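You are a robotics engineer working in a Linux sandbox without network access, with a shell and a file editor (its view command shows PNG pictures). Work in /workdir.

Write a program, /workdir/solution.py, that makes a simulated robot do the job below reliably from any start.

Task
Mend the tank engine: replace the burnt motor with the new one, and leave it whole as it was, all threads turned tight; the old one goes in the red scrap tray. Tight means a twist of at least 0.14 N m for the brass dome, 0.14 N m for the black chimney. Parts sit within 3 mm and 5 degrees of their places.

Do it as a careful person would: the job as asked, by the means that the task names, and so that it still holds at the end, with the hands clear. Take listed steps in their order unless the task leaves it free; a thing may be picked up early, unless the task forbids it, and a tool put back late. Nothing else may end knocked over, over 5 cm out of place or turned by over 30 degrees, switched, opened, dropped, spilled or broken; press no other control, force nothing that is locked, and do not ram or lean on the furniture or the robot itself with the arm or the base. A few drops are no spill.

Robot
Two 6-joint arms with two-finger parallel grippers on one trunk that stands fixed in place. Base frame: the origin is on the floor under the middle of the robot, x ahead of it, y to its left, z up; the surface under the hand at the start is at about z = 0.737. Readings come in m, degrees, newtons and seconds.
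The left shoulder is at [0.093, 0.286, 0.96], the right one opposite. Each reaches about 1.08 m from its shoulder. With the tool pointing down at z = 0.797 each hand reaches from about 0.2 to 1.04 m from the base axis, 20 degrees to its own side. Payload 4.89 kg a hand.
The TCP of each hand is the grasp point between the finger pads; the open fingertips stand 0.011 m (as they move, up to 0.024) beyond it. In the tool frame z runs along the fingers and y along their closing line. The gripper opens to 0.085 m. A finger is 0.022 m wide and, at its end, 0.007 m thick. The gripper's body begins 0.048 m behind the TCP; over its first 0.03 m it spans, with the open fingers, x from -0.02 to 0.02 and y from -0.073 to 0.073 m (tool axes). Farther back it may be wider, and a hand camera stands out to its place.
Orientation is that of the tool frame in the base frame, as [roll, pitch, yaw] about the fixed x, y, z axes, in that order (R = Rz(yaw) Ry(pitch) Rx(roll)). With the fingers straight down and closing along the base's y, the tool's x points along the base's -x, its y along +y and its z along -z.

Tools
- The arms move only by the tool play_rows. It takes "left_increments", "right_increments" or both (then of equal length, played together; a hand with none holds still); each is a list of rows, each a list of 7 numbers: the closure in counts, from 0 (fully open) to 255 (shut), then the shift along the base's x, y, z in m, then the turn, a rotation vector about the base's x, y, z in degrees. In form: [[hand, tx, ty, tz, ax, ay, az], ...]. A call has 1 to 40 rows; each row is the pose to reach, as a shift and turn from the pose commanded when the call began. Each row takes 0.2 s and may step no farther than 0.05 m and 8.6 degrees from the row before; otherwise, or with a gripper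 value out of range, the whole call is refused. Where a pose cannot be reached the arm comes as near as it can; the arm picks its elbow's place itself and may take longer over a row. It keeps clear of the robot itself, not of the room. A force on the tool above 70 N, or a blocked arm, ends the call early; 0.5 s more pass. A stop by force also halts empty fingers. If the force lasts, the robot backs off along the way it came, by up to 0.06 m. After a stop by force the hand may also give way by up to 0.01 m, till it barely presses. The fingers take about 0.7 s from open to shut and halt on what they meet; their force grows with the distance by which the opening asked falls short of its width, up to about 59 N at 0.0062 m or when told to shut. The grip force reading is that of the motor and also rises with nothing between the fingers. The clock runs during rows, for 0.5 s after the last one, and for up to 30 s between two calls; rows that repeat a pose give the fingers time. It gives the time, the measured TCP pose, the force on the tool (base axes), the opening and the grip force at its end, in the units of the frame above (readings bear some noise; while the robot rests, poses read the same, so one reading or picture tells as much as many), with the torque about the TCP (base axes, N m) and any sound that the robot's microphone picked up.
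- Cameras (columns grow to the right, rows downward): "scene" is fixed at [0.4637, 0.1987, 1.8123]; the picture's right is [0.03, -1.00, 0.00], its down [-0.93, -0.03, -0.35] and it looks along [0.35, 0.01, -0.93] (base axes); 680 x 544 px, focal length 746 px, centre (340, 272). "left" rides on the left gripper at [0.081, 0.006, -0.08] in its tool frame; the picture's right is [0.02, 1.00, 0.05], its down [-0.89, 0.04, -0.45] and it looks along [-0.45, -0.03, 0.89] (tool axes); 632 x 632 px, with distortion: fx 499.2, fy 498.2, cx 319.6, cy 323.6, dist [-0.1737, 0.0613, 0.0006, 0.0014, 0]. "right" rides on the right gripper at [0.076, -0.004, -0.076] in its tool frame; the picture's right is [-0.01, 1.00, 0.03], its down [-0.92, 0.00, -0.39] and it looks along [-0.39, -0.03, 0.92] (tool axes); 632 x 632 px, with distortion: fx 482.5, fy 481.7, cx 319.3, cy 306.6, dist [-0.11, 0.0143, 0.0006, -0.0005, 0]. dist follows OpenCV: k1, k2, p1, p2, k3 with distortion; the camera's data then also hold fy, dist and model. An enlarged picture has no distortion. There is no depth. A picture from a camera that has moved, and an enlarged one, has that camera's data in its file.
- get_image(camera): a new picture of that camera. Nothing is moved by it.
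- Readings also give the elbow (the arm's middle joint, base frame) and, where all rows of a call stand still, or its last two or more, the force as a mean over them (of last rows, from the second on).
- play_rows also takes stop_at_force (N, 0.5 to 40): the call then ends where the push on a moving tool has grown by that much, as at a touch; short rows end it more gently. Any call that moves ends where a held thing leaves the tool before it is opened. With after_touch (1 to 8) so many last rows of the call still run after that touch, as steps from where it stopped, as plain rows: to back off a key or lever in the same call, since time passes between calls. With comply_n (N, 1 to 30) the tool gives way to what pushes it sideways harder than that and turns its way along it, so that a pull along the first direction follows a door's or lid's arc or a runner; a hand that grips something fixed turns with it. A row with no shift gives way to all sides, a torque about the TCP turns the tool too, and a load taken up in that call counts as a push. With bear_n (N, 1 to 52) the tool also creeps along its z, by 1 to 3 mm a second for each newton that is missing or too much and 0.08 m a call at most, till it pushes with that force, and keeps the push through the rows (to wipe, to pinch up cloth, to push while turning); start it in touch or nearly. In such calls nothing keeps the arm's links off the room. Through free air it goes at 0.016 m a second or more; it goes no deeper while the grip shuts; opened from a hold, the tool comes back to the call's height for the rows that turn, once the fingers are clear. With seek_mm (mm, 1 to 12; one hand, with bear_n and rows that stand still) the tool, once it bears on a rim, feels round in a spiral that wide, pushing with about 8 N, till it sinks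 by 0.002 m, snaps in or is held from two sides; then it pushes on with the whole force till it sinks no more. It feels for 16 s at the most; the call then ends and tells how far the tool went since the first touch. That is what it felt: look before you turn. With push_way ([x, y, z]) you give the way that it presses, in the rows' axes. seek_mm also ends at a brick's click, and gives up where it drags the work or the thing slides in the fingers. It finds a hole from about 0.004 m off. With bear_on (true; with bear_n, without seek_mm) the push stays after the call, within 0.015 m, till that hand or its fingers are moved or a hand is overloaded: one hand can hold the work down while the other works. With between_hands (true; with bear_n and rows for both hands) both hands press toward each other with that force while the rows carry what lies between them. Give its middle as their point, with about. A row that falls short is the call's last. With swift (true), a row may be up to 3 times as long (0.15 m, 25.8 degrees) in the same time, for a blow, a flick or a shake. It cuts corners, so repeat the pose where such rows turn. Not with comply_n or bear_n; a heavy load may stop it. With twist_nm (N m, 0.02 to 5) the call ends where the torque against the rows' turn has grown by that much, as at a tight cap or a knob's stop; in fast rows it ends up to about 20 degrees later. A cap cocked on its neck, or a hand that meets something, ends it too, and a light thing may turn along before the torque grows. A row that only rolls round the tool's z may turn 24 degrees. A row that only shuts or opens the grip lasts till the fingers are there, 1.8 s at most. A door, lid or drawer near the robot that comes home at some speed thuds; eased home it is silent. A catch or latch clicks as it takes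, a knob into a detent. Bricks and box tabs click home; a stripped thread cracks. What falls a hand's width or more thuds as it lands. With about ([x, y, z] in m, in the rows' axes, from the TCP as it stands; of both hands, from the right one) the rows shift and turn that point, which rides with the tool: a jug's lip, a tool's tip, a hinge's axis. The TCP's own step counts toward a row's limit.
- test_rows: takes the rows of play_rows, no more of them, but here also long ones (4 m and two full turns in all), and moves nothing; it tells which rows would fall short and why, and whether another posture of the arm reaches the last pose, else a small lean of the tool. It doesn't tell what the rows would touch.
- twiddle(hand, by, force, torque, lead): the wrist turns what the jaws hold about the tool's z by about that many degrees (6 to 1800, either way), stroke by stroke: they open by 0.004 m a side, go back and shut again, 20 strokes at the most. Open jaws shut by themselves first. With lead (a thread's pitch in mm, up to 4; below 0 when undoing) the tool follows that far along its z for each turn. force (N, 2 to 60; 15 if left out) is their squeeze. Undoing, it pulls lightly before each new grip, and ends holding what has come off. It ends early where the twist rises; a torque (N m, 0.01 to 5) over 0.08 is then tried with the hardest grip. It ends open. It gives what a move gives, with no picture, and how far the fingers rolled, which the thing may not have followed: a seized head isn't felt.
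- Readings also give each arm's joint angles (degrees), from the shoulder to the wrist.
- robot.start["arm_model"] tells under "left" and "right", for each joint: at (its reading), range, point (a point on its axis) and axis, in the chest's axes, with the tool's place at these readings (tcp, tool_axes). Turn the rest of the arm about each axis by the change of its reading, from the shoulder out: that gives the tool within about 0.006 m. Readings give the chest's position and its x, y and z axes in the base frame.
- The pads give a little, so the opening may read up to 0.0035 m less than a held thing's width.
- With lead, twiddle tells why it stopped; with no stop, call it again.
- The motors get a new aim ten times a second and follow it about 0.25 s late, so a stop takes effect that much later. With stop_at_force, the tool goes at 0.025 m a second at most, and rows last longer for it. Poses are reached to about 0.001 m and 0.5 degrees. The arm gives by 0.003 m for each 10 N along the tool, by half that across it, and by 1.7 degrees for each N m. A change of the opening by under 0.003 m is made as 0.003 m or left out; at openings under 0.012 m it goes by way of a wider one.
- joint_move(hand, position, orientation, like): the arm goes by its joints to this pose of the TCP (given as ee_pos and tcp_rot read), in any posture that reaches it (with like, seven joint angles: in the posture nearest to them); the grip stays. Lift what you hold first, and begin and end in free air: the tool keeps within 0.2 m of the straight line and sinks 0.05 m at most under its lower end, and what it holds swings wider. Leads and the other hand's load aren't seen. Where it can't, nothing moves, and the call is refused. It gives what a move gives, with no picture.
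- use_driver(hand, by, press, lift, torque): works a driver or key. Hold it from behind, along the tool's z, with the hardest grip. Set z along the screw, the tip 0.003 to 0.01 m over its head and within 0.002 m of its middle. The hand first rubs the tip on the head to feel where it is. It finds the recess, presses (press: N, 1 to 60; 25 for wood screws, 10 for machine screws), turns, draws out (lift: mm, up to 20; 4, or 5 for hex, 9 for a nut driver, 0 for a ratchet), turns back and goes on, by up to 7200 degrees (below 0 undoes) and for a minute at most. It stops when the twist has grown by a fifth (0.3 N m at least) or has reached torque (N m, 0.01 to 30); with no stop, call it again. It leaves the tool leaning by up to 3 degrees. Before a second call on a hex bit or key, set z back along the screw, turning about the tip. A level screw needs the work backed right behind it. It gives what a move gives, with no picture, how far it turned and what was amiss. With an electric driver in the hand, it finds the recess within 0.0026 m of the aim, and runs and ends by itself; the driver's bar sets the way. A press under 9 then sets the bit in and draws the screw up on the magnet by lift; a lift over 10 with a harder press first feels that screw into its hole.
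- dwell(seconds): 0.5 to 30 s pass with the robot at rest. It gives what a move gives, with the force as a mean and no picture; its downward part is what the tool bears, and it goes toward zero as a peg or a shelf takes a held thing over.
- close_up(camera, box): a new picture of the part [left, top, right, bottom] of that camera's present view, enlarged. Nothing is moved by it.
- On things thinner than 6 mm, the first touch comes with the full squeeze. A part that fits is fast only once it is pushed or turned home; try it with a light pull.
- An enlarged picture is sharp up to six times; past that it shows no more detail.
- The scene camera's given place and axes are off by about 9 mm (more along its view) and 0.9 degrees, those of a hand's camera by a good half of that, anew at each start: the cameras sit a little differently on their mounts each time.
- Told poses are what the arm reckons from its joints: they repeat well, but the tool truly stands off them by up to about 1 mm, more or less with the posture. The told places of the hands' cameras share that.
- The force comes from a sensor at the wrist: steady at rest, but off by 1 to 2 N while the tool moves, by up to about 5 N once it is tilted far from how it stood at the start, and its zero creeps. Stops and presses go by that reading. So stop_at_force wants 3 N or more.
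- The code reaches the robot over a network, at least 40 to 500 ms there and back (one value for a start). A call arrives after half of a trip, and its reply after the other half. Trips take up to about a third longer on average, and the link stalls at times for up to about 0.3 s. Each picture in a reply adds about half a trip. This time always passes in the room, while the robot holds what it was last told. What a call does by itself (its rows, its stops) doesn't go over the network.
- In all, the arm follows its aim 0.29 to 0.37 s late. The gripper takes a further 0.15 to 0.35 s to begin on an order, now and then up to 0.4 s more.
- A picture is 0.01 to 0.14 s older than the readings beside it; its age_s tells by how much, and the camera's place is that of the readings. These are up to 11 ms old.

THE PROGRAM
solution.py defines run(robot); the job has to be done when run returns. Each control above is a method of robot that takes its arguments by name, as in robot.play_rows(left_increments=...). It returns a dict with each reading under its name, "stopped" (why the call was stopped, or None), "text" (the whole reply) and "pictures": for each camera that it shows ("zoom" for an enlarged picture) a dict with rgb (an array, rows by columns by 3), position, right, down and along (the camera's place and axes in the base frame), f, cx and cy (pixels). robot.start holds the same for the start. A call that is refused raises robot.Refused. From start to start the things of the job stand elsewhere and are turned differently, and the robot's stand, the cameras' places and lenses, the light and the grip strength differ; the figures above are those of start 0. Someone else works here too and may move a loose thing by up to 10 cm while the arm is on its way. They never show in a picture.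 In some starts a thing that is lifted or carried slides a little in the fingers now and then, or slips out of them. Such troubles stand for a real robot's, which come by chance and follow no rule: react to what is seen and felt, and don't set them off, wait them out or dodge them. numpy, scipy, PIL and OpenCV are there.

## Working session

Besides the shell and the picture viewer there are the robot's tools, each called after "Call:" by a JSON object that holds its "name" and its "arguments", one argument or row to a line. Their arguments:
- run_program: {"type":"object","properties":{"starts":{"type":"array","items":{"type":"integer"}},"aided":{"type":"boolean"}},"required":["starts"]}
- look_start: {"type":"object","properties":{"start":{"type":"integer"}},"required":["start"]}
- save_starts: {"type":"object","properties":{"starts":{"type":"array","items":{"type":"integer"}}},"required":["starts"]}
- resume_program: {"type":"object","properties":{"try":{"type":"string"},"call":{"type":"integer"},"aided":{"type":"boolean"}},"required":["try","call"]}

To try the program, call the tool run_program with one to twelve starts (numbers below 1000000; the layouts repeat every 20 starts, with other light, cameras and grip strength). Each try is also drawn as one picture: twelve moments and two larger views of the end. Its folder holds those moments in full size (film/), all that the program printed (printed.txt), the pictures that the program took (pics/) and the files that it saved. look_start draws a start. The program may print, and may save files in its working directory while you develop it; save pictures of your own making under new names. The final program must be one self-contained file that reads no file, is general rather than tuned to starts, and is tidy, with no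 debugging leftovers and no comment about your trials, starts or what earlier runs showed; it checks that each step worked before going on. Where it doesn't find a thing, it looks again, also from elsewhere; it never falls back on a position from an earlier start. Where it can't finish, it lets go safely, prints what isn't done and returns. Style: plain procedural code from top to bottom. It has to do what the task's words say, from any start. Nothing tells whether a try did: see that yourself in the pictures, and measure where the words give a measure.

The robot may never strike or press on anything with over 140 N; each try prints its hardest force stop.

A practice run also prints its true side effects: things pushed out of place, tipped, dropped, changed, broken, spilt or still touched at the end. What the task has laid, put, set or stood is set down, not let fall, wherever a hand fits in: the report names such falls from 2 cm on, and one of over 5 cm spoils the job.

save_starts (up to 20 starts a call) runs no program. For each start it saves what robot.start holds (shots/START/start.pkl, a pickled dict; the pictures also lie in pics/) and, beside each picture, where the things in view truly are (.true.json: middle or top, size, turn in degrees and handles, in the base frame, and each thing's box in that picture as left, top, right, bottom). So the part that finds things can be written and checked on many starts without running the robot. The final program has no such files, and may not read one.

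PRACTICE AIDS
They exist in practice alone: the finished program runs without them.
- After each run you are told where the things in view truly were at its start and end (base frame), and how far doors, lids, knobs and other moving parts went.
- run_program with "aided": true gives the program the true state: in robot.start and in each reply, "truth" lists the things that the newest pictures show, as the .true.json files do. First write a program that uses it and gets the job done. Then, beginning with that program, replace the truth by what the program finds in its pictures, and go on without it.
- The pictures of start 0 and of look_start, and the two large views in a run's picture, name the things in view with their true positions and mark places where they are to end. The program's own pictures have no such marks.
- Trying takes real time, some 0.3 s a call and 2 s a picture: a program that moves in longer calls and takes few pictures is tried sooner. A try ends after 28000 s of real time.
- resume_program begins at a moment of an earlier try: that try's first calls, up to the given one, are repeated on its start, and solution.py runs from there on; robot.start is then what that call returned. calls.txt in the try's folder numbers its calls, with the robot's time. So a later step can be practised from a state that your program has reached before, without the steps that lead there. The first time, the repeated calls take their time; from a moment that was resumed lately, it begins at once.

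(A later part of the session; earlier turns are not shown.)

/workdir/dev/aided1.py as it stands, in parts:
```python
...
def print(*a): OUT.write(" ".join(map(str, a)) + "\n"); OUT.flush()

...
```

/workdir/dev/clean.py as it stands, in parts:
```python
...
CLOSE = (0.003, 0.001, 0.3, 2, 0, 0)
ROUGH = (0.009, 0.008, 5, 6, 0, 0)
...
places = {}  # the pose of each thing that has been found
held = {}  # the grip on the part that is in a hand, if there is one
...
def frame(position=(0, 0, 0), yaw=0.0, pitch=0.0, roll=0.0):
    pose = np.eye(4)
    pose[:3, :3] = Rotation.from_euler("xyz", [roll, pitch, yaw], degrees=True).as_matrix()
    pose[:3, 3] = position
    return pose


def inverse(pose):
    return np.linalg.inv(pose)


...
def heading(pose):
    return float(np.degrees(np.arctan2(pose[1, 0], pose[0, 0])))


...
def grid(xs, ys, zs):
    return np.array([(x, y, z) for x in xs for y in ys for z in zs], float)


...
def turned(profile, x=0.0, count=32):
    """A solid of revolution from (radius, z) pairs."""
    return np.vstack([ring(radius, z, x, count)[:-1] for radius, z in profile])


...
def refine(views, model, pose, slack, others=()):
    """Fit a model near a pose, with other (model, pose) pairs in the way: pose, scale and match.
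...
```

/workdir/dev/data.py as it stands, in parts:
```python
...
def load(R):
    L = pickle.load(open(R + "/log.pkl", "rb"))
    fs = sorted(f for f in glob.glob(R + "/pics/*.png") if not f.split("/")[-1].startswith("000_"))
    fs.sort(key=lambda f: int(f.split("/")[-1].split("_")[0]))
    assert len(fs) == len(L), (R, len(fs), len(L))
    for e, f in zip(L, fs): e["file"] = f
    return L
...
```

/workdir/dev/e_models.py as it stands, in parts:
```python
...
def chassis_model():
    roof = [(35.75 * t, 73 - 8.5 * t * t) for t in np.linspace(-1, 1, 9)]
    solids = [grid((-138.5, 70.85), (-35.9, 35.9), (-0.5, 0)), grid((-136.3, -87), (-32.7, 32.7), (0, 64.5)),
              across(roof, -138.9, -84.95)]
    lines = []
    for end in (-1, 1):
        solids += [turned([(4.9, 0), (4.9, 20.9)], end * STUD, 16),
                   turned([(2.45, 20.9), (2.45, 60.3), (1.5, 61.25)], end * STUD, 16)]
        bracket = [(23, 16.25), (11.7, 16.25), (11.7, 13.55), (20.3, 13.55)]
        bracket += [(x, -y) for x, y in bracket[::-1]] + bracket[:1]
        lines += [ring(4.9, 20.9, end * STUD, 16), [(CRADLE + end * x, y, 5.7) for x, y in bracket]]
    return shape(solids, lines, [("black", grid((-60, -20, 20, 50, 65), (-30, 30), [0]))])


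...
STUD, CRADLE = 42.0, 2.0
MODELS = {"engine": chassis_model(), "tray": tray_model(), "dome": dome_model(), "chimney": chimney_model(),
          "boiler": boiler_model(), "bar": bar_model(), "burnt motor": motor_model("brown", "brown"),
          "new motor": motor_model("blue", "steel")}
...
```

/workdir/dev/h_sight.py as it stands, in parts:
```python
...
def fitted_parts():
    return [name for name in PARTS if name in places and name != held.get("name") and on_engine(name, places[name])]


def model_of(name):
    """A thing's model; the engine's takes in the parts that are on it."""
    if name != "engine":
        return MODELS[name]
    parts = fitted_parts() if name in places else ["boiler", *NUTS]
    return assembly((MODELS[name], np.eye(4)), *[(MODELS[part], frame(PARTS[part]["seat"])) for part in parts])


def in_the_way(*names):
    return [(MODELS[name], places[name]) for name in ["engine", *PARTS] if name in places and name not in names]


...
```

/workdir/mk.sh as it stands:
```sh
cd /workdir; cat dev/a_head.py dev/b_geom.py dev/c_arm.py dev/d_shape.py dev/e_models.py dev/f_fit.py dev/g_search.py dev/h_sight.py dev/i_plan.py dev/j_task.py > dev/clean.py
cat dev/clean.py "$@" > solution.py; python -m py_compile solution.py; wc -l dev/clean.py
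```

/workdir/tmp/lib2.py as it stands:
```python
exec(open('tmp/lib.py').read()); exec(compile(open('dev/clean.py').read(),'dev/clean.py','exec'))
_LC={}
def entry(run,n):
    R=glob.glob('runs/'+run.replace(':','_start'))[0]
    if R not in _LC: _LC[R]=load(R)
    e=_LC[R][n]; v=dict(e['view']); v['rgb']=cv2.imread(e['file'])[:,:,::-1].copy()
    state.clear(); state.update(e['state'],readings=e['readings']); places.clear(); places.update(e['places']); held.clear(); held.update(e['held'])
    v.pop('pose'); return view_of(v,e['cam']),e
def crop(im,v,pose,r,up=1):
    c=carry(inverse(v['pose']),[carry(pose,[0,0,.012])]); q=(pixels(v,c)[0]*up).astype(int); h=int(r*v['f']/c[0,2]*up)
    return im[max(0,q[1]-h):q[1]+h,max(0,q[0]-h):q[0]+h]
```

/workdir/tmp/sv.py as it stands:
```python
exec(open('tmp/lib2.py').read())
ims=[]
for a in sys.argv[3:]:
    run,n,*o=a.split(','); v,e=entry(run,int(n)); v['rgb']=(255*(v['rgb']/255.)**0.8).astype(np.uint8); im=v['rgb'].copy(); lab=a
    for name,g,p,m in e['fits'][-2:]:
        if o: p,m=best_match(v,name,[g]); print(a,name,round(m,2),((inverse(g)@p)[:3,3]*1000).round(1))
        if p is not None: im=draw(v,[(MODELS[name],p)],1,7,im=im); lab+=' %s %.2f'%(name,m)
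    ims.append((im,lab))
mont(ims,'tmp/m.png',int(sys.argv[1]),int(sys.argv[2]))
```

```bash
cd /workdir && python tmp/sv.py 3 632 013:58,39 013:58,44 013:58,46 013:58,47 013:58,53 013:58,54; R=$(ls -d runs/013_start58*); python - <<E
import pickle,numpy as np
np.set_printoptions(suppress=True,precision=3,linewidth=160)
C=pickle.load(open('$R/calls.pkl','rb'))
for i,c in enumerate(C):
    if 294<c['clock']<353:
        h=c['hand']; print(i,c['clock'],h,np.array(c[h+'_ee_pos']),c[h+'_tcp_rot'],c[h+'_force'],c[h+'_moment'],c[h+'_gripper_width'],len(c['rows']),c['limits'],c['stopped'])
E
```

```text
121 294.5 right [ 0.696 -0.027  0.904] [179.8, -0.3, -80.9] [0.1, 0.3, -2.6] [-0.06, 0.0, 0.03] 0.0204 2 {} None
122 296.0 right [ 0.697 -0.027  0.897] [-179.7, -2.1, -81.6] [0.5, 1.0, -2.1] [-0.14, 0.07, 0.02] 0.0204 2 {} None
123 297.2 right [ 0.698 -0.026  0.897] [-179.7, -2.8, -81.6] [0.4, 0.9, -2.6] [-0.15, 0.05, 0.03] 0.0204 2 {} None
124 300.6 right [ 0.698 -0.026  0.851] [-179.7, -2.8, -81.6] [0.3, 0.4, -1.7] [-0.06, 0.04, 0.03] 0.0204 13 {'stop_at_force': 4} stopped in row 13 (right hand): the force on the tool changed by as much as was asked; the commanded pose now lies on the row's line, as far along as the tool got
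125 302.1 right [ 0.698 -0.026  0.851] [-179.7, -2.8, -81.6] [0.5, 0.6, -0.3] [-0.11, 0.05, 0.03] 0.0408 1 {} None
126 303.6 right [ 0.696 -0.023  0.913] [-179.7, -2.8, -81.6] [0.3, 0.9, -0.6] [-0.13, 0.03, 0.02] 0.0408 4 {} None
127 305.1 right [ 0.699 -0.028  0.909] [179.4, 1.1, -81.6] [0.4, 0.7, -0.1] [-0.11, 0.05, 0.04] 0.0408 2 {} None
128 306.7 right [ 0.698 -0.027  0.876] [179.4, 1.1, -81.6] [0.2, 0.9, -0.1] [-0.14, 0.02, 0.03] 0.0408 3 {} None
129 307.8 right [ 0.698 -0.027  0.876] [179.4, 1.1, -81.6] [0.0, 0.7, -0.1] [-0.1, 0.0, 0.02] 0.0408 2 {} None
130 309.8 right [ 0.699 -0.027  0.849] [179.4, 1.1, -81.6] [0.2, 0.5, -0.3] [-0.07, 0.03, 0.04] 0.0408 6 {'stop_at_force': 5} None
131 311.5 right [ 0.699 -0.027  0.849] [179.4, 1.1, -81.6] [0.0, 0.6, -0.5] [-0.06, 0.01, 0.03] 0.0204 1 {} None
132 314.2 right [ 0.698 -0.027  0.894] [179.3, 1.1, -81.6] [0.1, 0.3, -2.6] [-0.05, 0.01, 0.02] 0.0204 10 {'stop_at_force': 7} None
133 315.5 right [ 0.699 -0.028  0.939] [178.8, -0.3, -81.6] [0.4, 0.8, -2.7] [-0.12, 0.04, 0.03] 0.0204 3 {} None
134 316.8 right [ 0.699 -0.028  0.904] [179.7, -0.2, -81.1] [-0.2, 0.4, -1.6] [-0.06, -0.04, 0.03] 0.0204 2 {} None
135 318.3 right [ 0.698 -0.028  0.895] [179.7, 0.6, -81.6] [0.3, 0.5, -1.9] [-0.08, 0.02, 0.03] 0.0204 2 {} None
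136 319.4 right [ 0.698 -0.027  0.895] [179.7, 0.6, -81.6] [0.3, 0.2, -2.2] [-0.05, 0.02, 0.02] 0.0204 2 {} None
137 322.9 right [ 0.698 -0.027  0.849] [179.7, 0.5, -81.6] [0.2, 1.0, -2.2] [-0.14, 0.02, 0.03] 0.0204 13 {'stop_at_force': 4} stopped in row 13 (right hand): the force on the tool changed by as much as was asked; the commanded pose now lies on the row's line, as far along as the tool got
138 324.2 right [ 0.698 -0.027  0.85 ] [179.7, 0.5, -81.6] [0.1, 0.7, -0.2] [-0.09, 0.0, 0.03] 0.0408 1 {} None
139 325.7 right [ 0.698 -0.028  0.912] [179.7, 0.5, -81.6] [0.1, 0.6, -0.8] [-0.09, 0.01, 0.01] 0.0408 4 {} None
140 328.9 right [ 0.494 -0.049  0.859] [-180.0, 0.3, -81.2] [0.2, 0.9, -0.5] [-0.14, 0.02, 0.04] 0.0689 10 {} None
141 330.4 right [ 0.492 -0.049  0.819] [179.9, 0.3, -81.7] [0.2, 0.9, -0.2] [-0.13, 0.02, 0.04] 0.0689 3 {} None
142 331.5 right [ 0.492 -0.049  0.82 ] [-179.7, -0.1, -81.2] [0.4, 0.6, 0.0] [-0.09, 0.05, 0.03] 0.0689 2 {} None
143 333.8 right [ 0.493 -0.048  0.78 ] [-179.7, 0.0, -81.2] [0.2, 0.6, 0.0] [-0.09, 0.01, 0.04] 0.0689 8 {'stop_at_force': 5} None
144 335.9 right [ 0.493 -0.048  0.78 ] [-179.8, 0.0, -81.1] [-0.7, 0.4, 2.6] [0.09, -0.03, 0.12] 0.0485 1 {} None
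145 337.2 right [ 0.493 -0.048  0.81 ] [-179.9, -0.2, -81.1] [-0.2, 1.0, -2.2] [-0.16, -0.04, 0.02] 0.0485 3 {} None
146 340.1 right [ 0.698 -0.027  0.938] [179.8, -0.3, -81.1] [-0.1, 0.9, -1.8] [-0.15, -0.03, 0.04] 0.0485 11 {} None
147 341.5 right [ 0.699 -0.028  0.929] [179.8, -0.3, -81.6] [0.4, 1.0, -1.5] [-0.15, 0.04, 0.03] 0.0485 2 {} None
148 343.0 right [ 0.698 -0.025  0.918] [-180.0, -2.6, -81.1] [0.1, 0.9, -1.6] [-0.14, -0.01, 0.03] 0.0485 2 {} None
149 344.1 right [ 0.698 -0.025  0.918] [179.6, -2.3, -81.6] [0.6, 0.3, -1.6] [-0.07, 0.07, 0.03] 0.0485 2 {} None
150 348.9 right [ 0.698 -0.025  0.844] [179.6, -2.2, -81.6] [-0.1, 1.2, -1.8] [-0.13, 0.0, 0.04] 0.0485 21 {'stop_at_force': 4} stopped in row 21 (right hand): the force on the tool changed by as much as was asked; the commanded pose now lies on the row's line, as far along as the tool got
151 351.3 right [ 0.698 -0.025  0.922] [179.8, -2.0, -81.6] [0.7, 0.8, -1.7] [-0.13, 0.08, 0.02] 0.0485 8 {} None
152 352.4 right [ 0.698 -0.025  0.922] [179.8, -2.8, -81.7] [0.2, 0.8, -1.8] [-0.13, 0.02, 0.02] 0.0485 2 {} None
```

View /workdir/tmp/m.png

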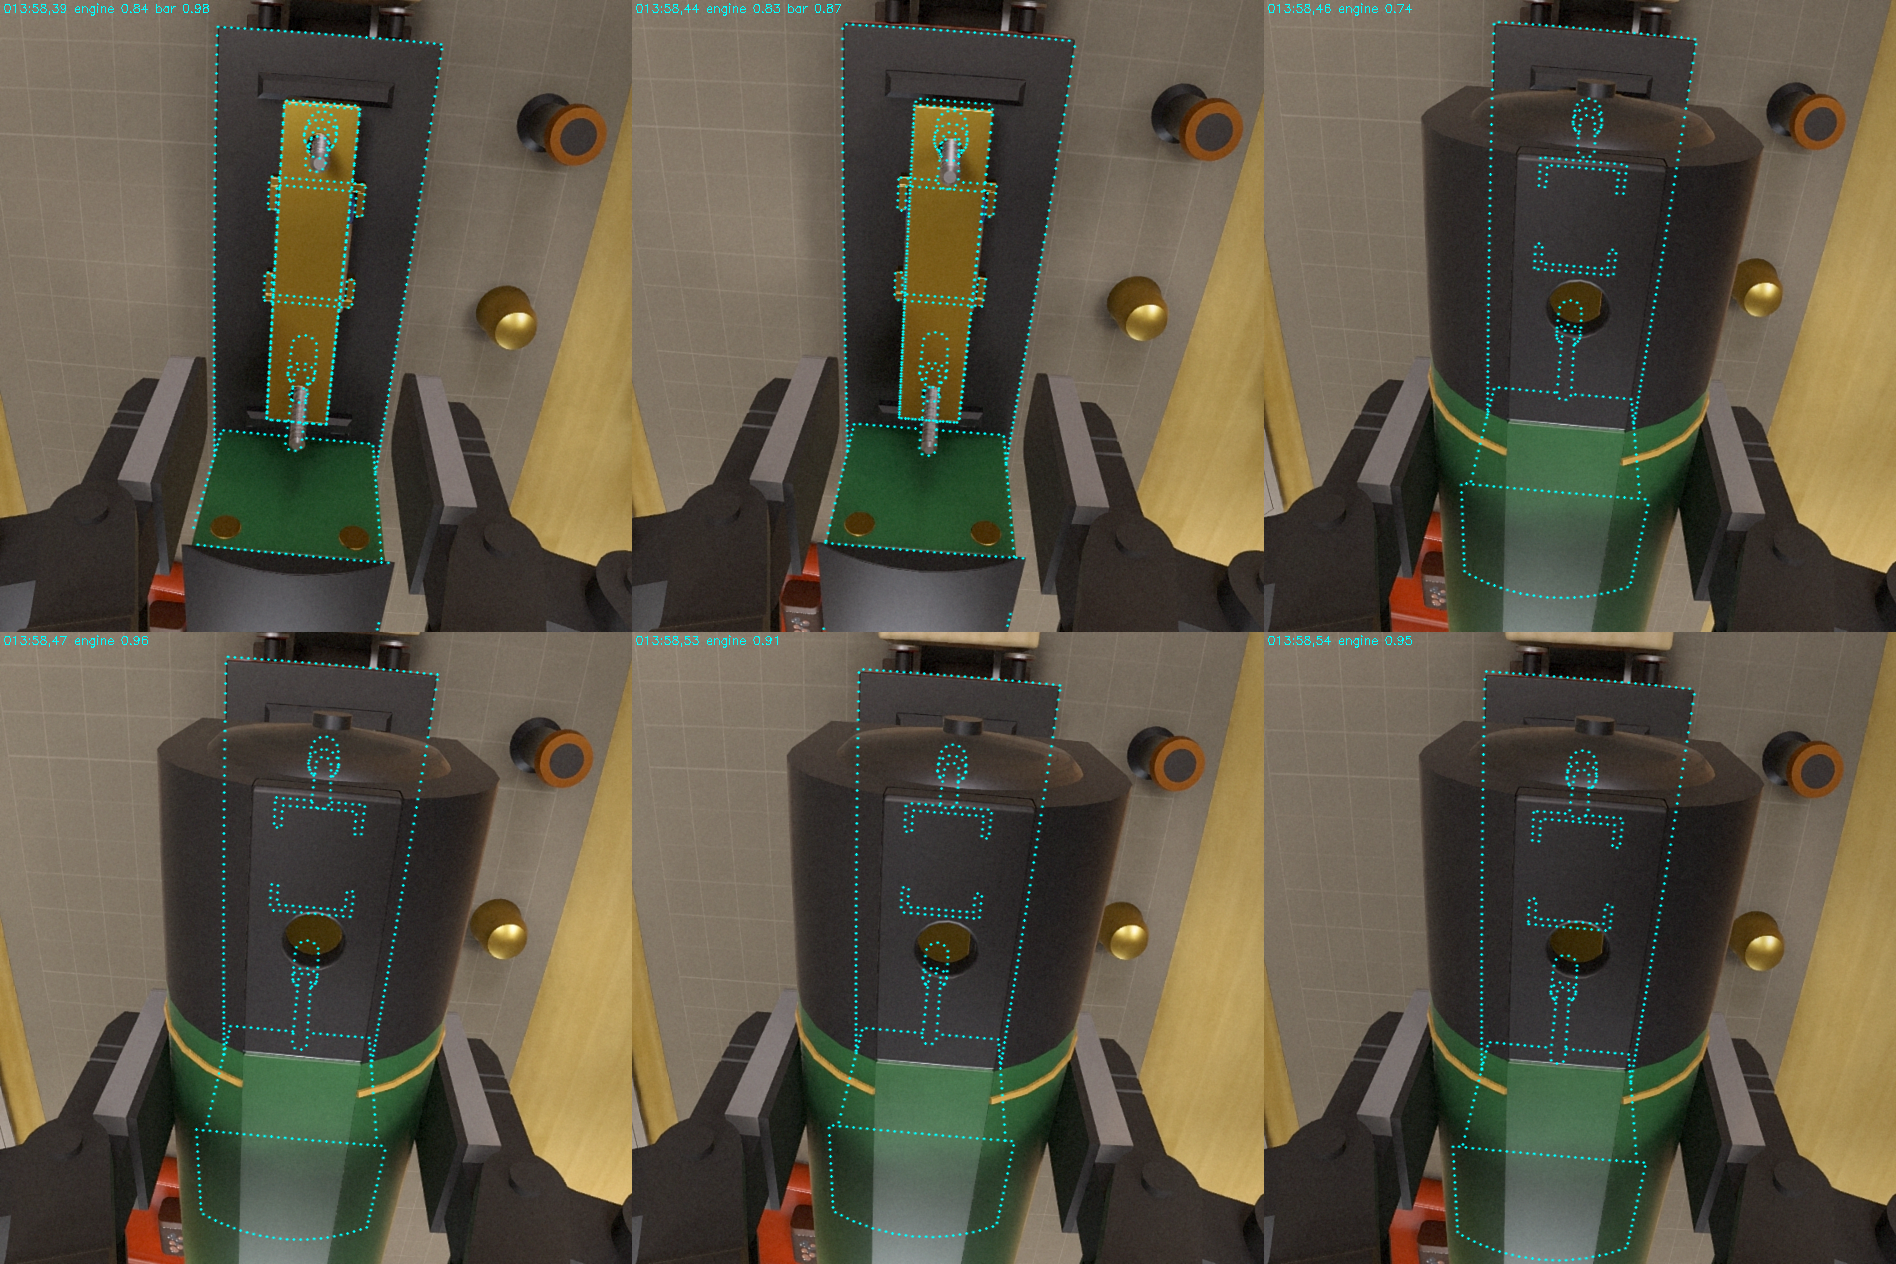

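```bash
cd /workdir && R=$(ls -d runs/013_start58*); grep -n "match\|BRING\|lower\|is_at\|take" $R/out.txt | sed 's/  */ /g' | cut -c1-130 | tail -42; cat $R/printed.txt | tail -30
```

```text
144: 457.4 v65 boiler match 0.93 (697.8 -27.7 891.2 | yaw -82.5 tilt 2.0) d (-0.7 -0.1 0.0 | yaw 0.1 tilt 0.7) HELD
145: 467.3 lower engine (0.0 0.0 0.0 | yaw 0.0 tilt 0.0) False short 79.2
146: 474.2 lower bench (-9.6 -205.9 -60.3 | yaw 0.0 tilt 0.0) True short 0.5
147: 477.5 v66 boiler match 0.73 (492.3 -49.5 742.1 | yaw -81.2 tilt 0.1) d (0.0 -0.7 -1.1 | yaw 0.1 tilt 0.1) 
148: 477.5 is_at boiler engine False (-6.5 -205.0 -65.7 | yaw 1.7 tilt 2.6)
150: 478.9 v67 boiler match 0.77 (492.2 -49.3 742.2 | yaw -81.2 tilt 0.1) d (-0.2 -0.0 0.1 | yaw 0.0 tilt 0.1) 
151: 486.7 take True
152: 489.6 v68 engine match 0.84 (697.3 -28.5 804.3 | yaw -82.9 tilt 2.6) d (0.6 -0.1 -0.0 | yaw 0.0 tilt 0.0) 
153: 490.9 v69 engine match 0.93 (697.3 -28.6 804.1 | yaw -82.9 tilt 2.5) d (0.1 0.0 -0.2 | yaw -0.0 tilt 0.0) 
154: 490.9 v70 boiler match 0.91 (698.5 -28.6 891.4 | yaw -82.3 tilt 2.7) d (0.3 0.9 0.4 | yaw 0.4 tilt 0.1) HELD
155: 502.0 v71 engine match 0.93 (697.4 -28.6 804.1 | yaw -82.8 tilt 2.6) d (-0.0 0.1 0.1 | yaw 0.1 tilt 0.0) 
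156: 502.0 v72 boiler match 0.91 (697.7 -28.8 891.5 | yaw -82.8 tilt 2.6) d (-0.1 0.0 -0.1 | yaw 0.1 tilt 0.3) HELD
157: 513.1 v73 engine match 0.90 (697.2 -28.5 804.2 | yaw -82.9 tilt 2.6) d (-0.1 -0.2 0.1 | yaw -0.0 tilt 0.0) 
158: 513.1 v74 boiler match 0.91 (697.2 -28.4 890.9 | yaw -82.9 tilt 2.3) d (-0.0 -0.0 0.3 | yaw 0.0 tilt 0.1) HELD
159: 523.4 v75 engine match 0.95 (697.3 -28.6 804.3 | yaw -83.0 tilt 2.6) d (0.1 -0.0 -0.0 | yaw -0.1 tilt 0.0) 
160: 523.4 v76 boiler match 0.91 (697.8 -28.3 891.4 | yaw -82.8 tilt 2.5) d (-0.0 -0.4 -0.0 | yaw -0.0 tilt 0.1) HELD
161: 534.5 v77 engine match 0.93 (697.4 -28.4 804.3 | yaw -82.9 tilt 2.6) d (-0.1 0.1 -0.0 | yaw 0.1 tilt 0.0) 
162: 534.5 v78 boiler match 0.90 (696.9 -28.2 891.7 | yaw -83.4 tilt 2.3) d (-0.3 0.0 0.3 | yaw -0.0 tilt 0.2) HELD
163: 542.2 lower engine (0.0 0.0 0.0 | yaw 0.0 tilt 0.0) True short 1.8
164: 545.0 v79 engine match 0.88 (696.4 -28.0 805.7 | yaw -82.2 tilt 1.7) d (-0.6 -0.9 1.4 | yaw 0.7 tilt 0.9) 
165: 545.0 v79 boiler match 0.88 (696.5 -27.5 805.4 | yaw -82.4 tilt 1.4) d (0.2 0.2 -2.1 | yaw -0.5 tilt 0.2) 
166: 545.0 is_at boiler engine True (-0.5 0.2 -0.2 | yaw -0.2 tilt 0.3)
167: 545.0 BRING ('dome', 'engine')
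169: 549.4 v80 dome match 0.98 (603.2 -1.1 755.9 | yaw -171.3 tilt 0.1) d (0.3 0.1 0.2 | yaw -0.0 tilt 0.0) 
170: 557.4 take True
171: 559.7 v81 engine match 0.89 (696.5 -27.5 804.5 | yaw -82.1 tilt 1.0) d (-0.5 0.2 -1.1 | yaw 0.1 tilt 0.6) 
172: 561.0 v82 engine match 0.85 (696.8 -27.7 804.1 | yaw -82.1 tilt 0.9) d (-0.2 0.2 -0.7 | yaw -0.0 tilt 0.1) 
173: 561.0 v83 dome match 0.97 (692.5 12.6 877.2 | yaw -172.0 tilt 0.8) d (-1.3 0.1 -0.0 | yaw -0.1 tilt 0.1) HELD
174: 566.0 lower engine (-40.2 0.0 50.6 | yaw -90.0 tilt 0.0) True short 2.3
181: 634.8 v84 engine match 0.89 (696.3 -27.2 804.5 | yaw -82.3 tilt 1.0) d (-0.8 -0.3 0.1 | yaw -0.3 tilt 0.2) 
182: 634.8 v85 dome match 0.96 (691.1 13.1 854.8 | yaw -73.6 tilt 0.9) d (0.4 0.1 0.8 | yaw -0.0 tilt 0.0) 
183: 634.8 is_at dome engine True (-0.2 0.3 0.3 | yaw 98.7 tilt 0.2)
184: 634.8 BRING ('chimney', 'engine')
186: 639.3 v86 chimney match 1.00 (615.9 -83.0 755.7 | yaw -171.5 tilt 0.3) d (0.2 0.0 -0.0 | yaw -0.2 tilt 0.1) 
187: 647.3 take True
188: 649.4 v87 engine match 0.82 (696.5 -27.2 804.2 | yaw -82.5 tilt 1.4) d (-0.2 0.1 -0.5 | yaw -0.2 tilt 0.3) 
189: 650.8 v88 engine match 0.80 (696.5 -27.4 804.3 | yaw -82.8 tilt 1.4) d (0.1 0.5 0.2 | yaw -0.4 tilt 0.1) 
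190: 650.8 v89 chimney match 0.95 (701.6 -66.8 877.9 | yaw -172.9 tilt 1.7) d (-0.6 -0.1 -0.2 | yaw -0.1 tilt 0.3) HELD
191: 655.6 lower engine (40.2 0.0 50.6 | yaw -90.0 tilt 0.0) True short 2.6
198: 728.6 v90 engine match 0.89 (696.3 -27.5 805.4 | yaw -82.3 tilt 1.2) d (0.0 0.2 1.1 | yaw 0.3 tilt 0.2) 
199: 728.6 v91 chimney match 0.90 (701.7 -65.9 856.3 | yaw -90.9 tilt 1.0) d (-0.1 -0.5 -0.8 | yaw -0.2 tilt 0.2) 
200: 728.6 is_at chimney engine True (-0.0 -0.4 -0.5 | yaw 81.4 tilt 0.2)
The engine is mended, both nuts are tight and the burnt motor is in the scrap tray.
```

```bash
cd /workdir && R=$(ls -d runs/013_start58*); ls $R/film; python tmp/sv.py 3 632 013:58,21 013:58,79 013:58,84 013:58,90 013:58,33 013:58,15
```

```text
00_0s.png
01_33s.png
02_54s.png
03_89s.png
04_129s.png
05_163s.png
06_235s.png
07_293s.png
08_417s.png
09_582s.png
10_647s.png
11_733s.png
```

View /workdir/tmp/m.png

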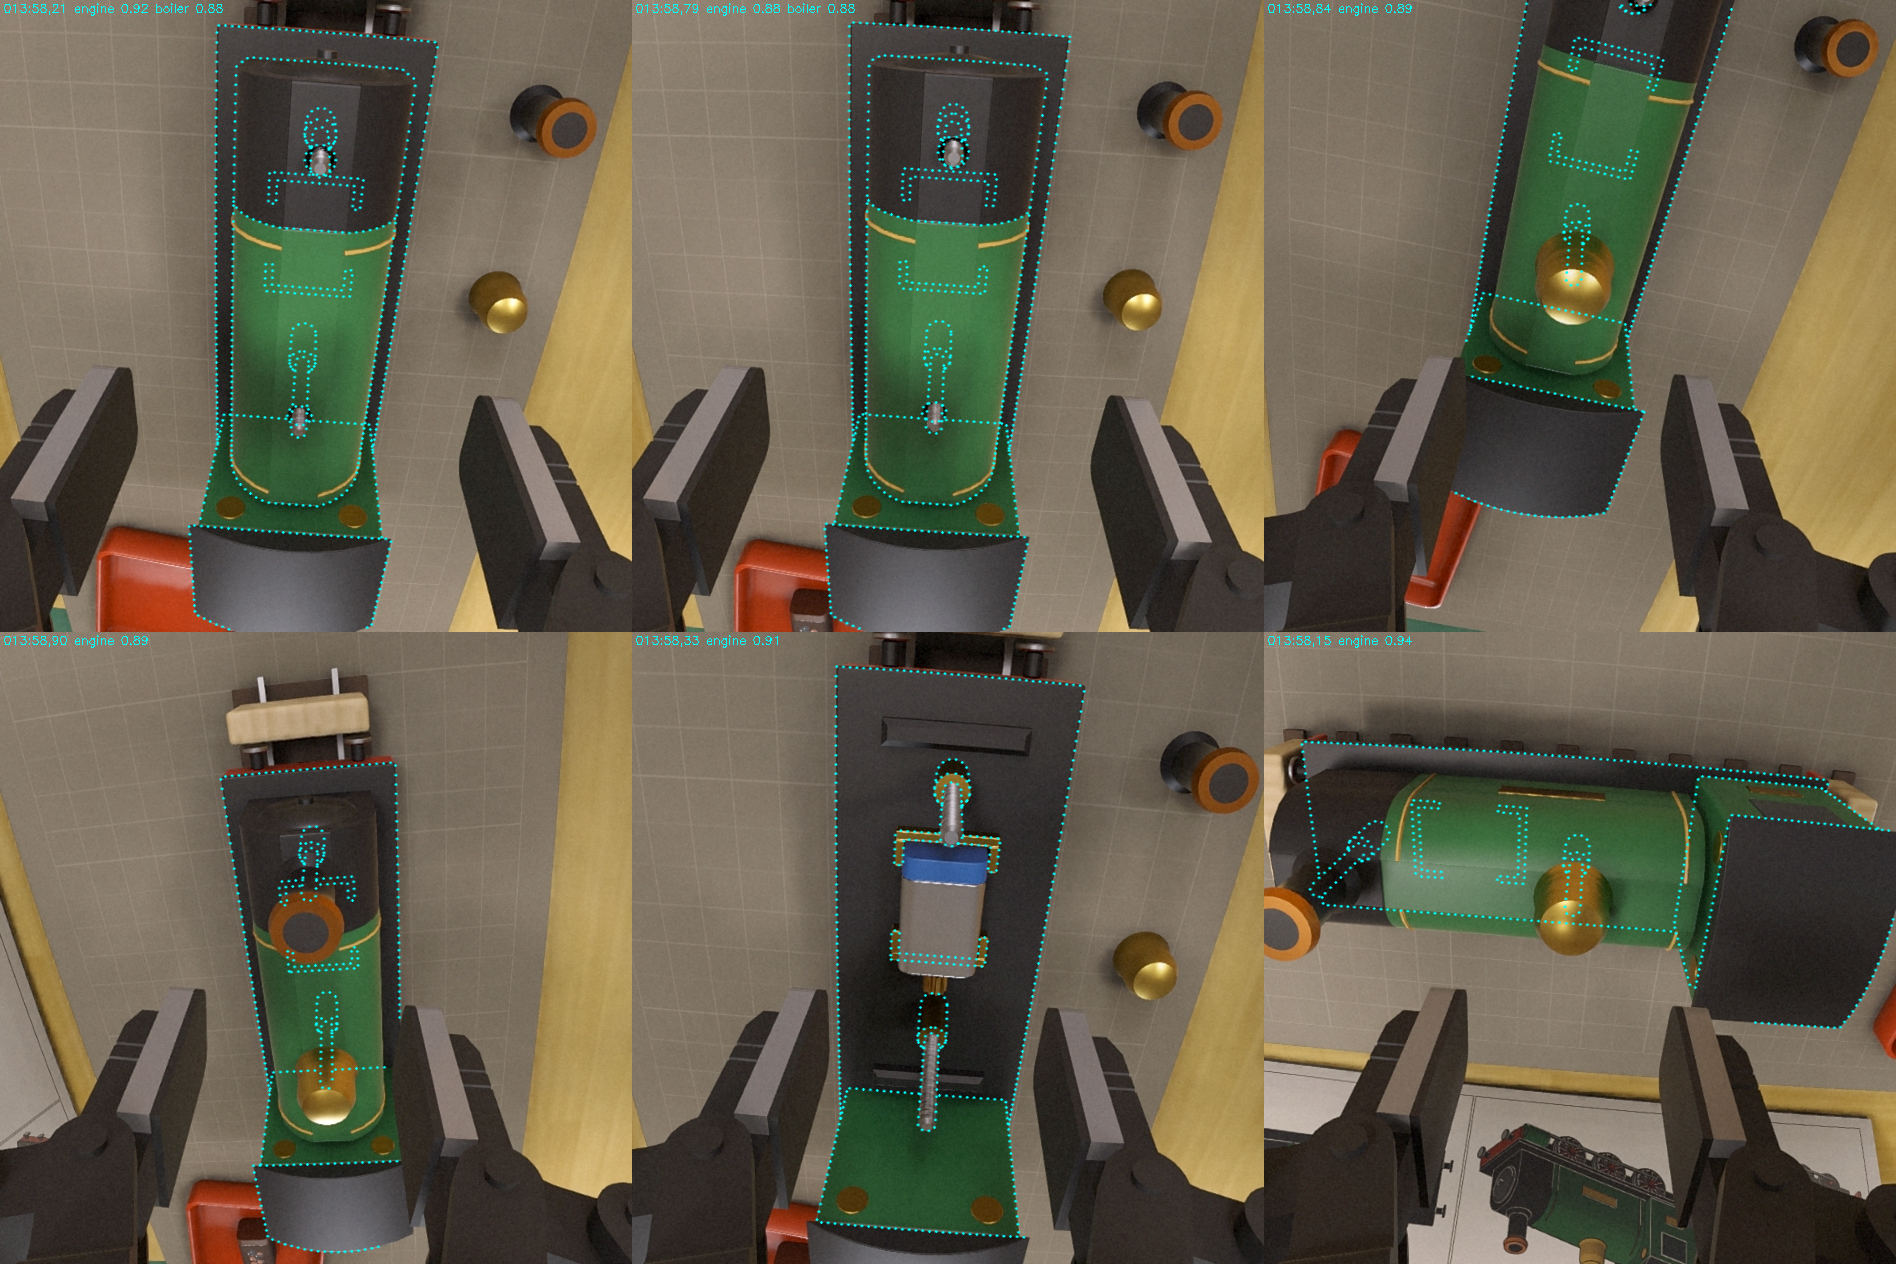

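View /workdir/runs/013_start58/film.png

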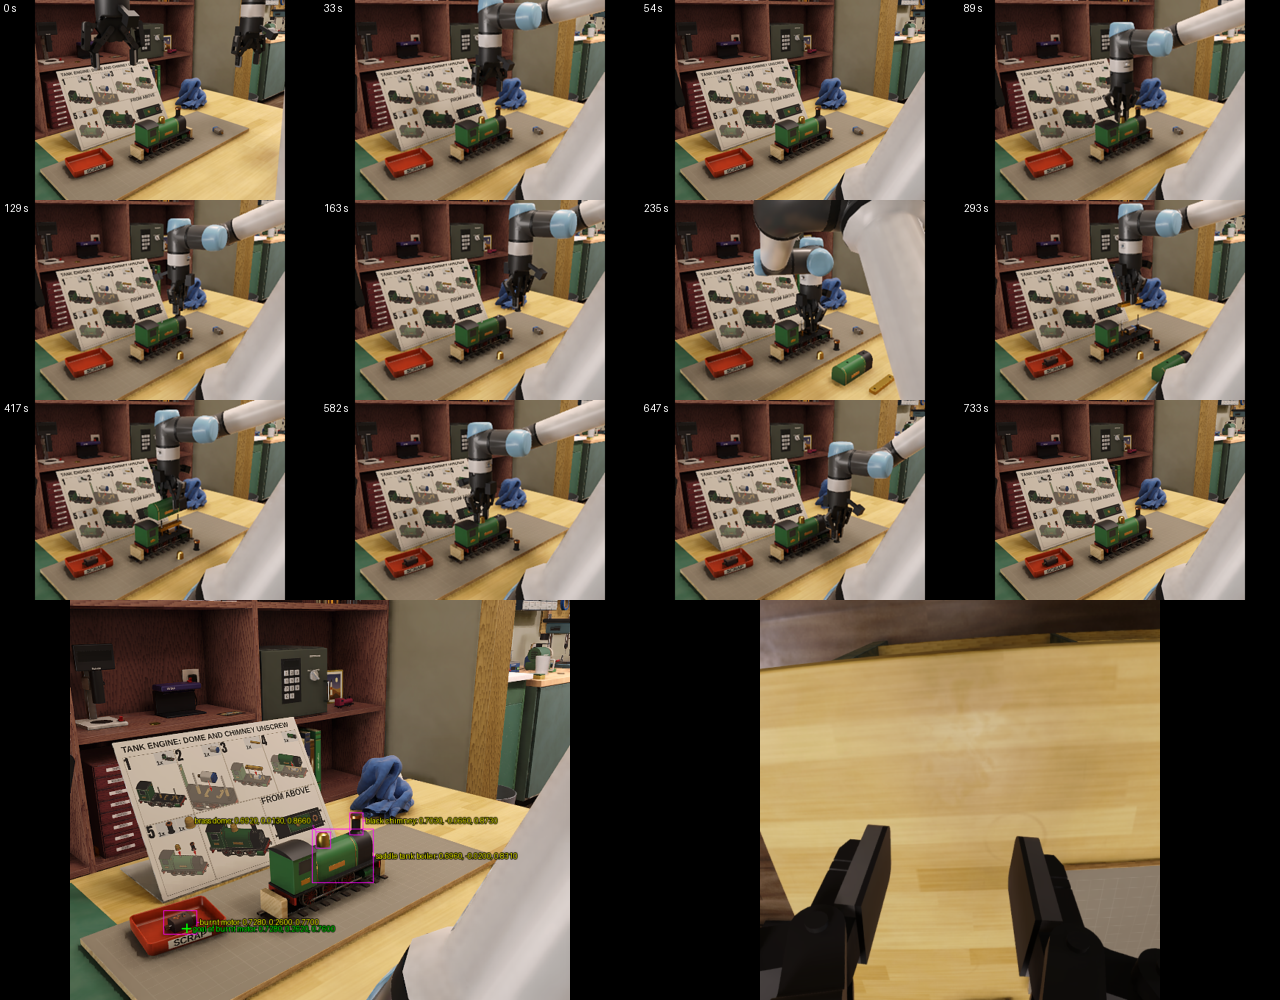

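```bash
cd /workdir && python - <<'E'
import re
s=open('dev/e_models.py').read()
s=s.replace("""                   turned([(2.45, 20.9), (2.45, 60.3), (1.5, 61.25)], end * STUD, 16)]
""","""                   turned([(2.45, 20.9), (2.45, 60.3), (1.5, 61.25)], end * STUD, 16),
                   grid(CRADLE + end * np.array([20.3, 23]), (-16.25, 16.25), (0, 5.7))]
""")
open('dev/e_models.py','w').write(s)
E
sh mk.sh dev/z_log.py
cat > tmp/t10.py <<'E'
exec(open('tmp/lib2.py').read())
import pickle
from multiprocessing import Pool
def rel(a,b):
    d=inverse(a)@b; return np.r_[d[:3,3]*1000,Rotation.from_matrix(d[:3,:3]).as_rotvec(degrees=True)]
def one(R):
    run=R[5:].replace('_start',':'); L=load(R); out=[]; ref=None
    for n,e in enumerate(L):
        if 'bench' not in e['places'] or not any(f[0]=='engine' for f in e['fits']): continue
        v,e=entry(run,n)
        if ref is None: ref=places['engine'].copy()
        old=places['engine']; d=inverse(ref)@old
        g=ref@frame([d[0,3],d[1,3],0],heading(d))
        for p in fitted_parts(): places[p]=g@inverse(old)@places[p]
        places['engine']=g
        kind=(held.get('name','-')[:3],''.join(p[:2] for p in fitted_parts()))
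        res={}
        A,oa=model_of('engine'),in_the_way('engine',*fitted_parts()); C,oc=MODELS['engine'],in_the_way('engine')
        for k,m,o,sl in(('Ac',A,oa,CLOSE),('Ar',A,oa,ROUGH),('Cc',C,oc,CLOSE),('Cr',C,oc,ROUGH),('Cs',C,oc,(0.003,0.0004,0.1,1,0,0))):
            p,_,mt=refine([v],m,g,sl,o); res[k]=np.r_[rel(ref,p),mt]
        out.append((run,n,kind,res))
    return out
Rs=sorted(glob.glob('runs/01[23]_start*'))
with Pool(2) as P: O=sum(P.map(one,Rs),[])
pickle.dump(O,open('tmp/t10.pkl','wb'))
E
time python tmp/t10.py; cat > tmp/t11.py <<'E'
import pickle,numpy as np
np.set_printoptions(suppress=True,precision=2,linewidth=200,floatmode='fixed')
O=[o for o in pickle.load(open('tmp/t10.pkl','rb')) if o[0] not in('013:58','013:55')]
K={}
for run,n,kind,res in O: K.setdefault((kind[0],'boiler' if 'bo' in kind[1] else 'bar' if 'ba' in kind[1] else 'open'),[]).append(res)
for k,v in sorted(K.items()):
    print(k,len(v))
    for m in ('Ac','Cc','Cs','Cr'):
        a=np.array([r[m] for r in v]); print('  ',m,a.mean(0)[[0,2,4,6]],a.std(0)[:6],'min %.2f'%a[:,6].min())
E
python tmp/t11.py
```

```text
1190 dev/clean.py
('-', 'bar') 24
   Ac [0.37 0.19 0.08 0.89] [0.48 0.38 0.26 0.34 0.14 0.26] min 0.82
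   Cc [0.36 0.25 0.02 0.93] [0.50 0.33 0.21 0.06 0.07 0.23] min 0.89
   Cs [0.34 0.21 0.01 0.93] [0.50 0.33 0.17 0.02 0.02 0.23] min 0.87
   Cr [0.36 0.24 0.06 0.93] [0.50 0.33 0.23 0.07 0.13 0.23] min 0.88
('-', 'boiler') 72
   Ac [0.34 0.03 0.04 0.89] [0.62 0.44 0.51 0.16 0.14 0.31] min 0.73
   Cc [0.29 0.18 0.03 0.94] [0.61 0.49 0.35 0.09 0.10 0.34] min 0.72
   Cs [0.31 0.16 0.01 0.94] [0.59 0.49 0.19 0.03 0.03 0.34] min 0.71
   Cr [ 0.34  0.01 -0.02  0.94] [0.71 0.49 1.15 0.63 0.79 0.38] min 0.76
('-', 'open') 32
   Ac [0.14 0.22 0.04 0.89] [0.59 0.30 0.35 0.07 0.09 0.22] min 0.79
   Cc [0.13 0.18 0.02 0.92] [0.59 0.29 0.36 0.07 0.08 0.22] min 0.85
   Cs [0.12 0.16 0.01 0.92] [0.58 0.29 0.27 0.03 0.03 0.22] min 0.84
   Cr [0.14 0.18 0.02 0.92] [0.59 0.29 0.38 0.09 0.11 0.22] min 0.84
('bar', 'open') 24
   Ac [ 0.28  0.43 -0.02  0.55] [0.52 0.39 0.22 0.05 0.07 0.24] min 0.37
   Cc [ 0.28  0.43 -0.02  0.62] [0.52 0.39 0.22 0.05 0.06 0.24] min 0.45
   Cs [ 0.26  0.21 -0.01  0.63] [0.53 0.39 0.10 0.01 0.01 0.23] min 0.46
   Cr [1.32 0.63 0.51 0.60] [2.68 0.42 0.67 0.58 1.38 0.26] min 0.38
('boi', 'bar') 27
   Ac [0.61 0.40 0.06 0.52] [0.49 0.72 0.51 0.08 0.15 0.69] min 0.14
   Cc [ 0.50  0.53 -0.02  0.61] [0.60 0.80 0.49 0.04 0.10 0.71] min 0.16
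   Cs [ 0.49  0.11 -0.01  0.60] [0.61 0.68 0.07 0.00 0.00 0.62] min 0.16
   Cr [ 0.73  2.07 -0.26  0.63] [0.69 1.91 5.15 3.69 2.80 0.96] min 0.20
('chi', 'boiler') 25
   Ac [ 0.33 -0.23  0.08  0.84] [0.87 0.38 0.61 0.13 0.12 0.23] min 0.70
   Cc [0.24 0.01 0.01 0.91] [0.86 0.44 0.23 0.03 0.07 0.28] min 0.82
   Cs [ 0.24  0.02 -0.00  0.90] [0.86 0.43 0.08 0.00 0.01 0.23] min 0.80
   Cr [ 0.25 -0.72  0.03  0.86] [0.89 1.12 1.71 1.61 0.27 1.23] min 0.43
('dom', 'boiler') 27
   Ac [ 0.68 -0.07  0.12  0.84] [0.69 0.48 0.33 0.06 0.11 0.21] min 0.73
   Cc [0.58 0.05 0.10 0.88] [0.65 0.33 0.30 0.06 0.11 0.20] min 0.77
   Cs [0.61 0.07 0.03 0.87] [0.64 0.34 0.22 0.02 0.03 0.20] min 0.78
   Cr [0.65 0.25 0.11 0.88] [0.70 0.33 0.85 0.10 0.21 0.21] min 0.77
('new', 'open') 40
   Ac [ 0.18 -0.05 -0.11  0.78] [0.52 0.38 0.56 0.09 0.09 0.19] min 0.68
   Cc [ 0.18 -0.05 -0.11  0.78] [0.52 0.38 0.56 0.09 0.09 0.19] min 0.68
   Cs [ 0.16 -0.03 -0.03  0.77] [0.52 0.38 0.44 0.05 0.04 0.19] min 0.64
   Cr [ 0.29 -0.45 -0.96  0.76] [0.52 0.38 0.86 0.21 1.25 0.21] min 0.52
real	0m38.063s
user	1m7.329s
sys	0m0.315s
```

```bash
cd /workdir && sed -i "s|        places\['engine'\]=g|        places['engine']=g\n        if held: places[held['name']]=tool(held['hand'])@inverse(held['grasp'])|" tmp/t10.py && python tmp/t10.py && python tmp/t11.py | tail -25
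```

```text
('bar', 'open') 24
   Ac [ 0.29  0.40 -0.04  0.93] [0.51 0.39 0.24 0.06 0.07 0.23] min 0.80
   Cc [ 0.29  0.40 -0.04  0.94] [0.51 0.38 0.24 0.04 0.07 0.23] min 0.83
   Cs [ 0.27  0.21 -0.01  0.94] [0.51 0.38 0.15 0.01 0.01 0.22] min 0.82
   Cr [ 0.32  0.52 -0.08  0.94] [0.51 0.38 0.31 0.10 0.17 0.23] min 0.83
('boi', 'bar') 27
   Ac [0.58 0.39 0.04 0.84] [0.51 0.53 0.12 0.07 0.10 0.38] min 0.62
   Cc [ 0.50  0.49 -0.04  0.95] [0.61 0.45 0.13 0.00 0.01 0.26] min 0.84
   Cs [ 0.48  0.13 -0.01  0.94] [0.62 0.42 0.03 0.00 0.00 0.22] min 0.79
   Cr [ 0.53  0.89 -0.30  0.95] [0.60 0.47 0.27 0.17 0.17 0.29] min 0.84
('chi', 'boiler') 25
   Ac [ 0.33 -0.23  0.08  0.87] [0.87 0.38 0.61 0.13 0.12 0.23] min 0.75
   Cc [ 0.24  0.03 -0.00  0.92] [0.88 0.43 0.22 0.03 0.07 0.26] min 0.86
   Cs [ 0.24  0.02 -0.00  0.93] [0.87 0.44 0.08 0.00 0.01 0.25] min 0.86
   Cr [ 0.14 -0.02 -0.07  0.88] [0.90 1.21 0.78 0.70 0.44 1.22] min 0.45
('dom', 'boiler') 27
   Ac [ 0.68 -0.07  0.12  0.85] [0.69 0.48 0.33 0.06 0.11 0.21] min 0.76
   Cc [0.58 0.05 0.09 0.89] [0.64 0.33 0.29 0.06 0.11 0.20] min 0.79
   Cs [0.60 0.06 0.03 0.88] [0.64 0.34 0.22 0.02 0.03 0.20] min 0.80
   Cr [0.66 0.28 0.10 0.89] [0.71 0.33 0.89 0.10 0.21 0.21] min 0.79
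('new', 'open') 40
   Ac [ 0.17 -0.02 -0.12  0.91] [0.52 0.38 0.54 0.09 0.09 0.19] min 0.82
   Cc [ 0.17 -0.02 -0.12  0.91] [0.52 0.38 0.54 0.09 0.09 0.19] min 0.82
   Cs [ 0.14 -0.01 -0.03  0.91] [0.52 0.38 0.42 0.05 0.04 0.19] min 0.80
   Cr [ 0.20 -0.03 -0.24  0.92] [0.51 0.38 0.67 0.13 0.14 0.19] min 0.83
```

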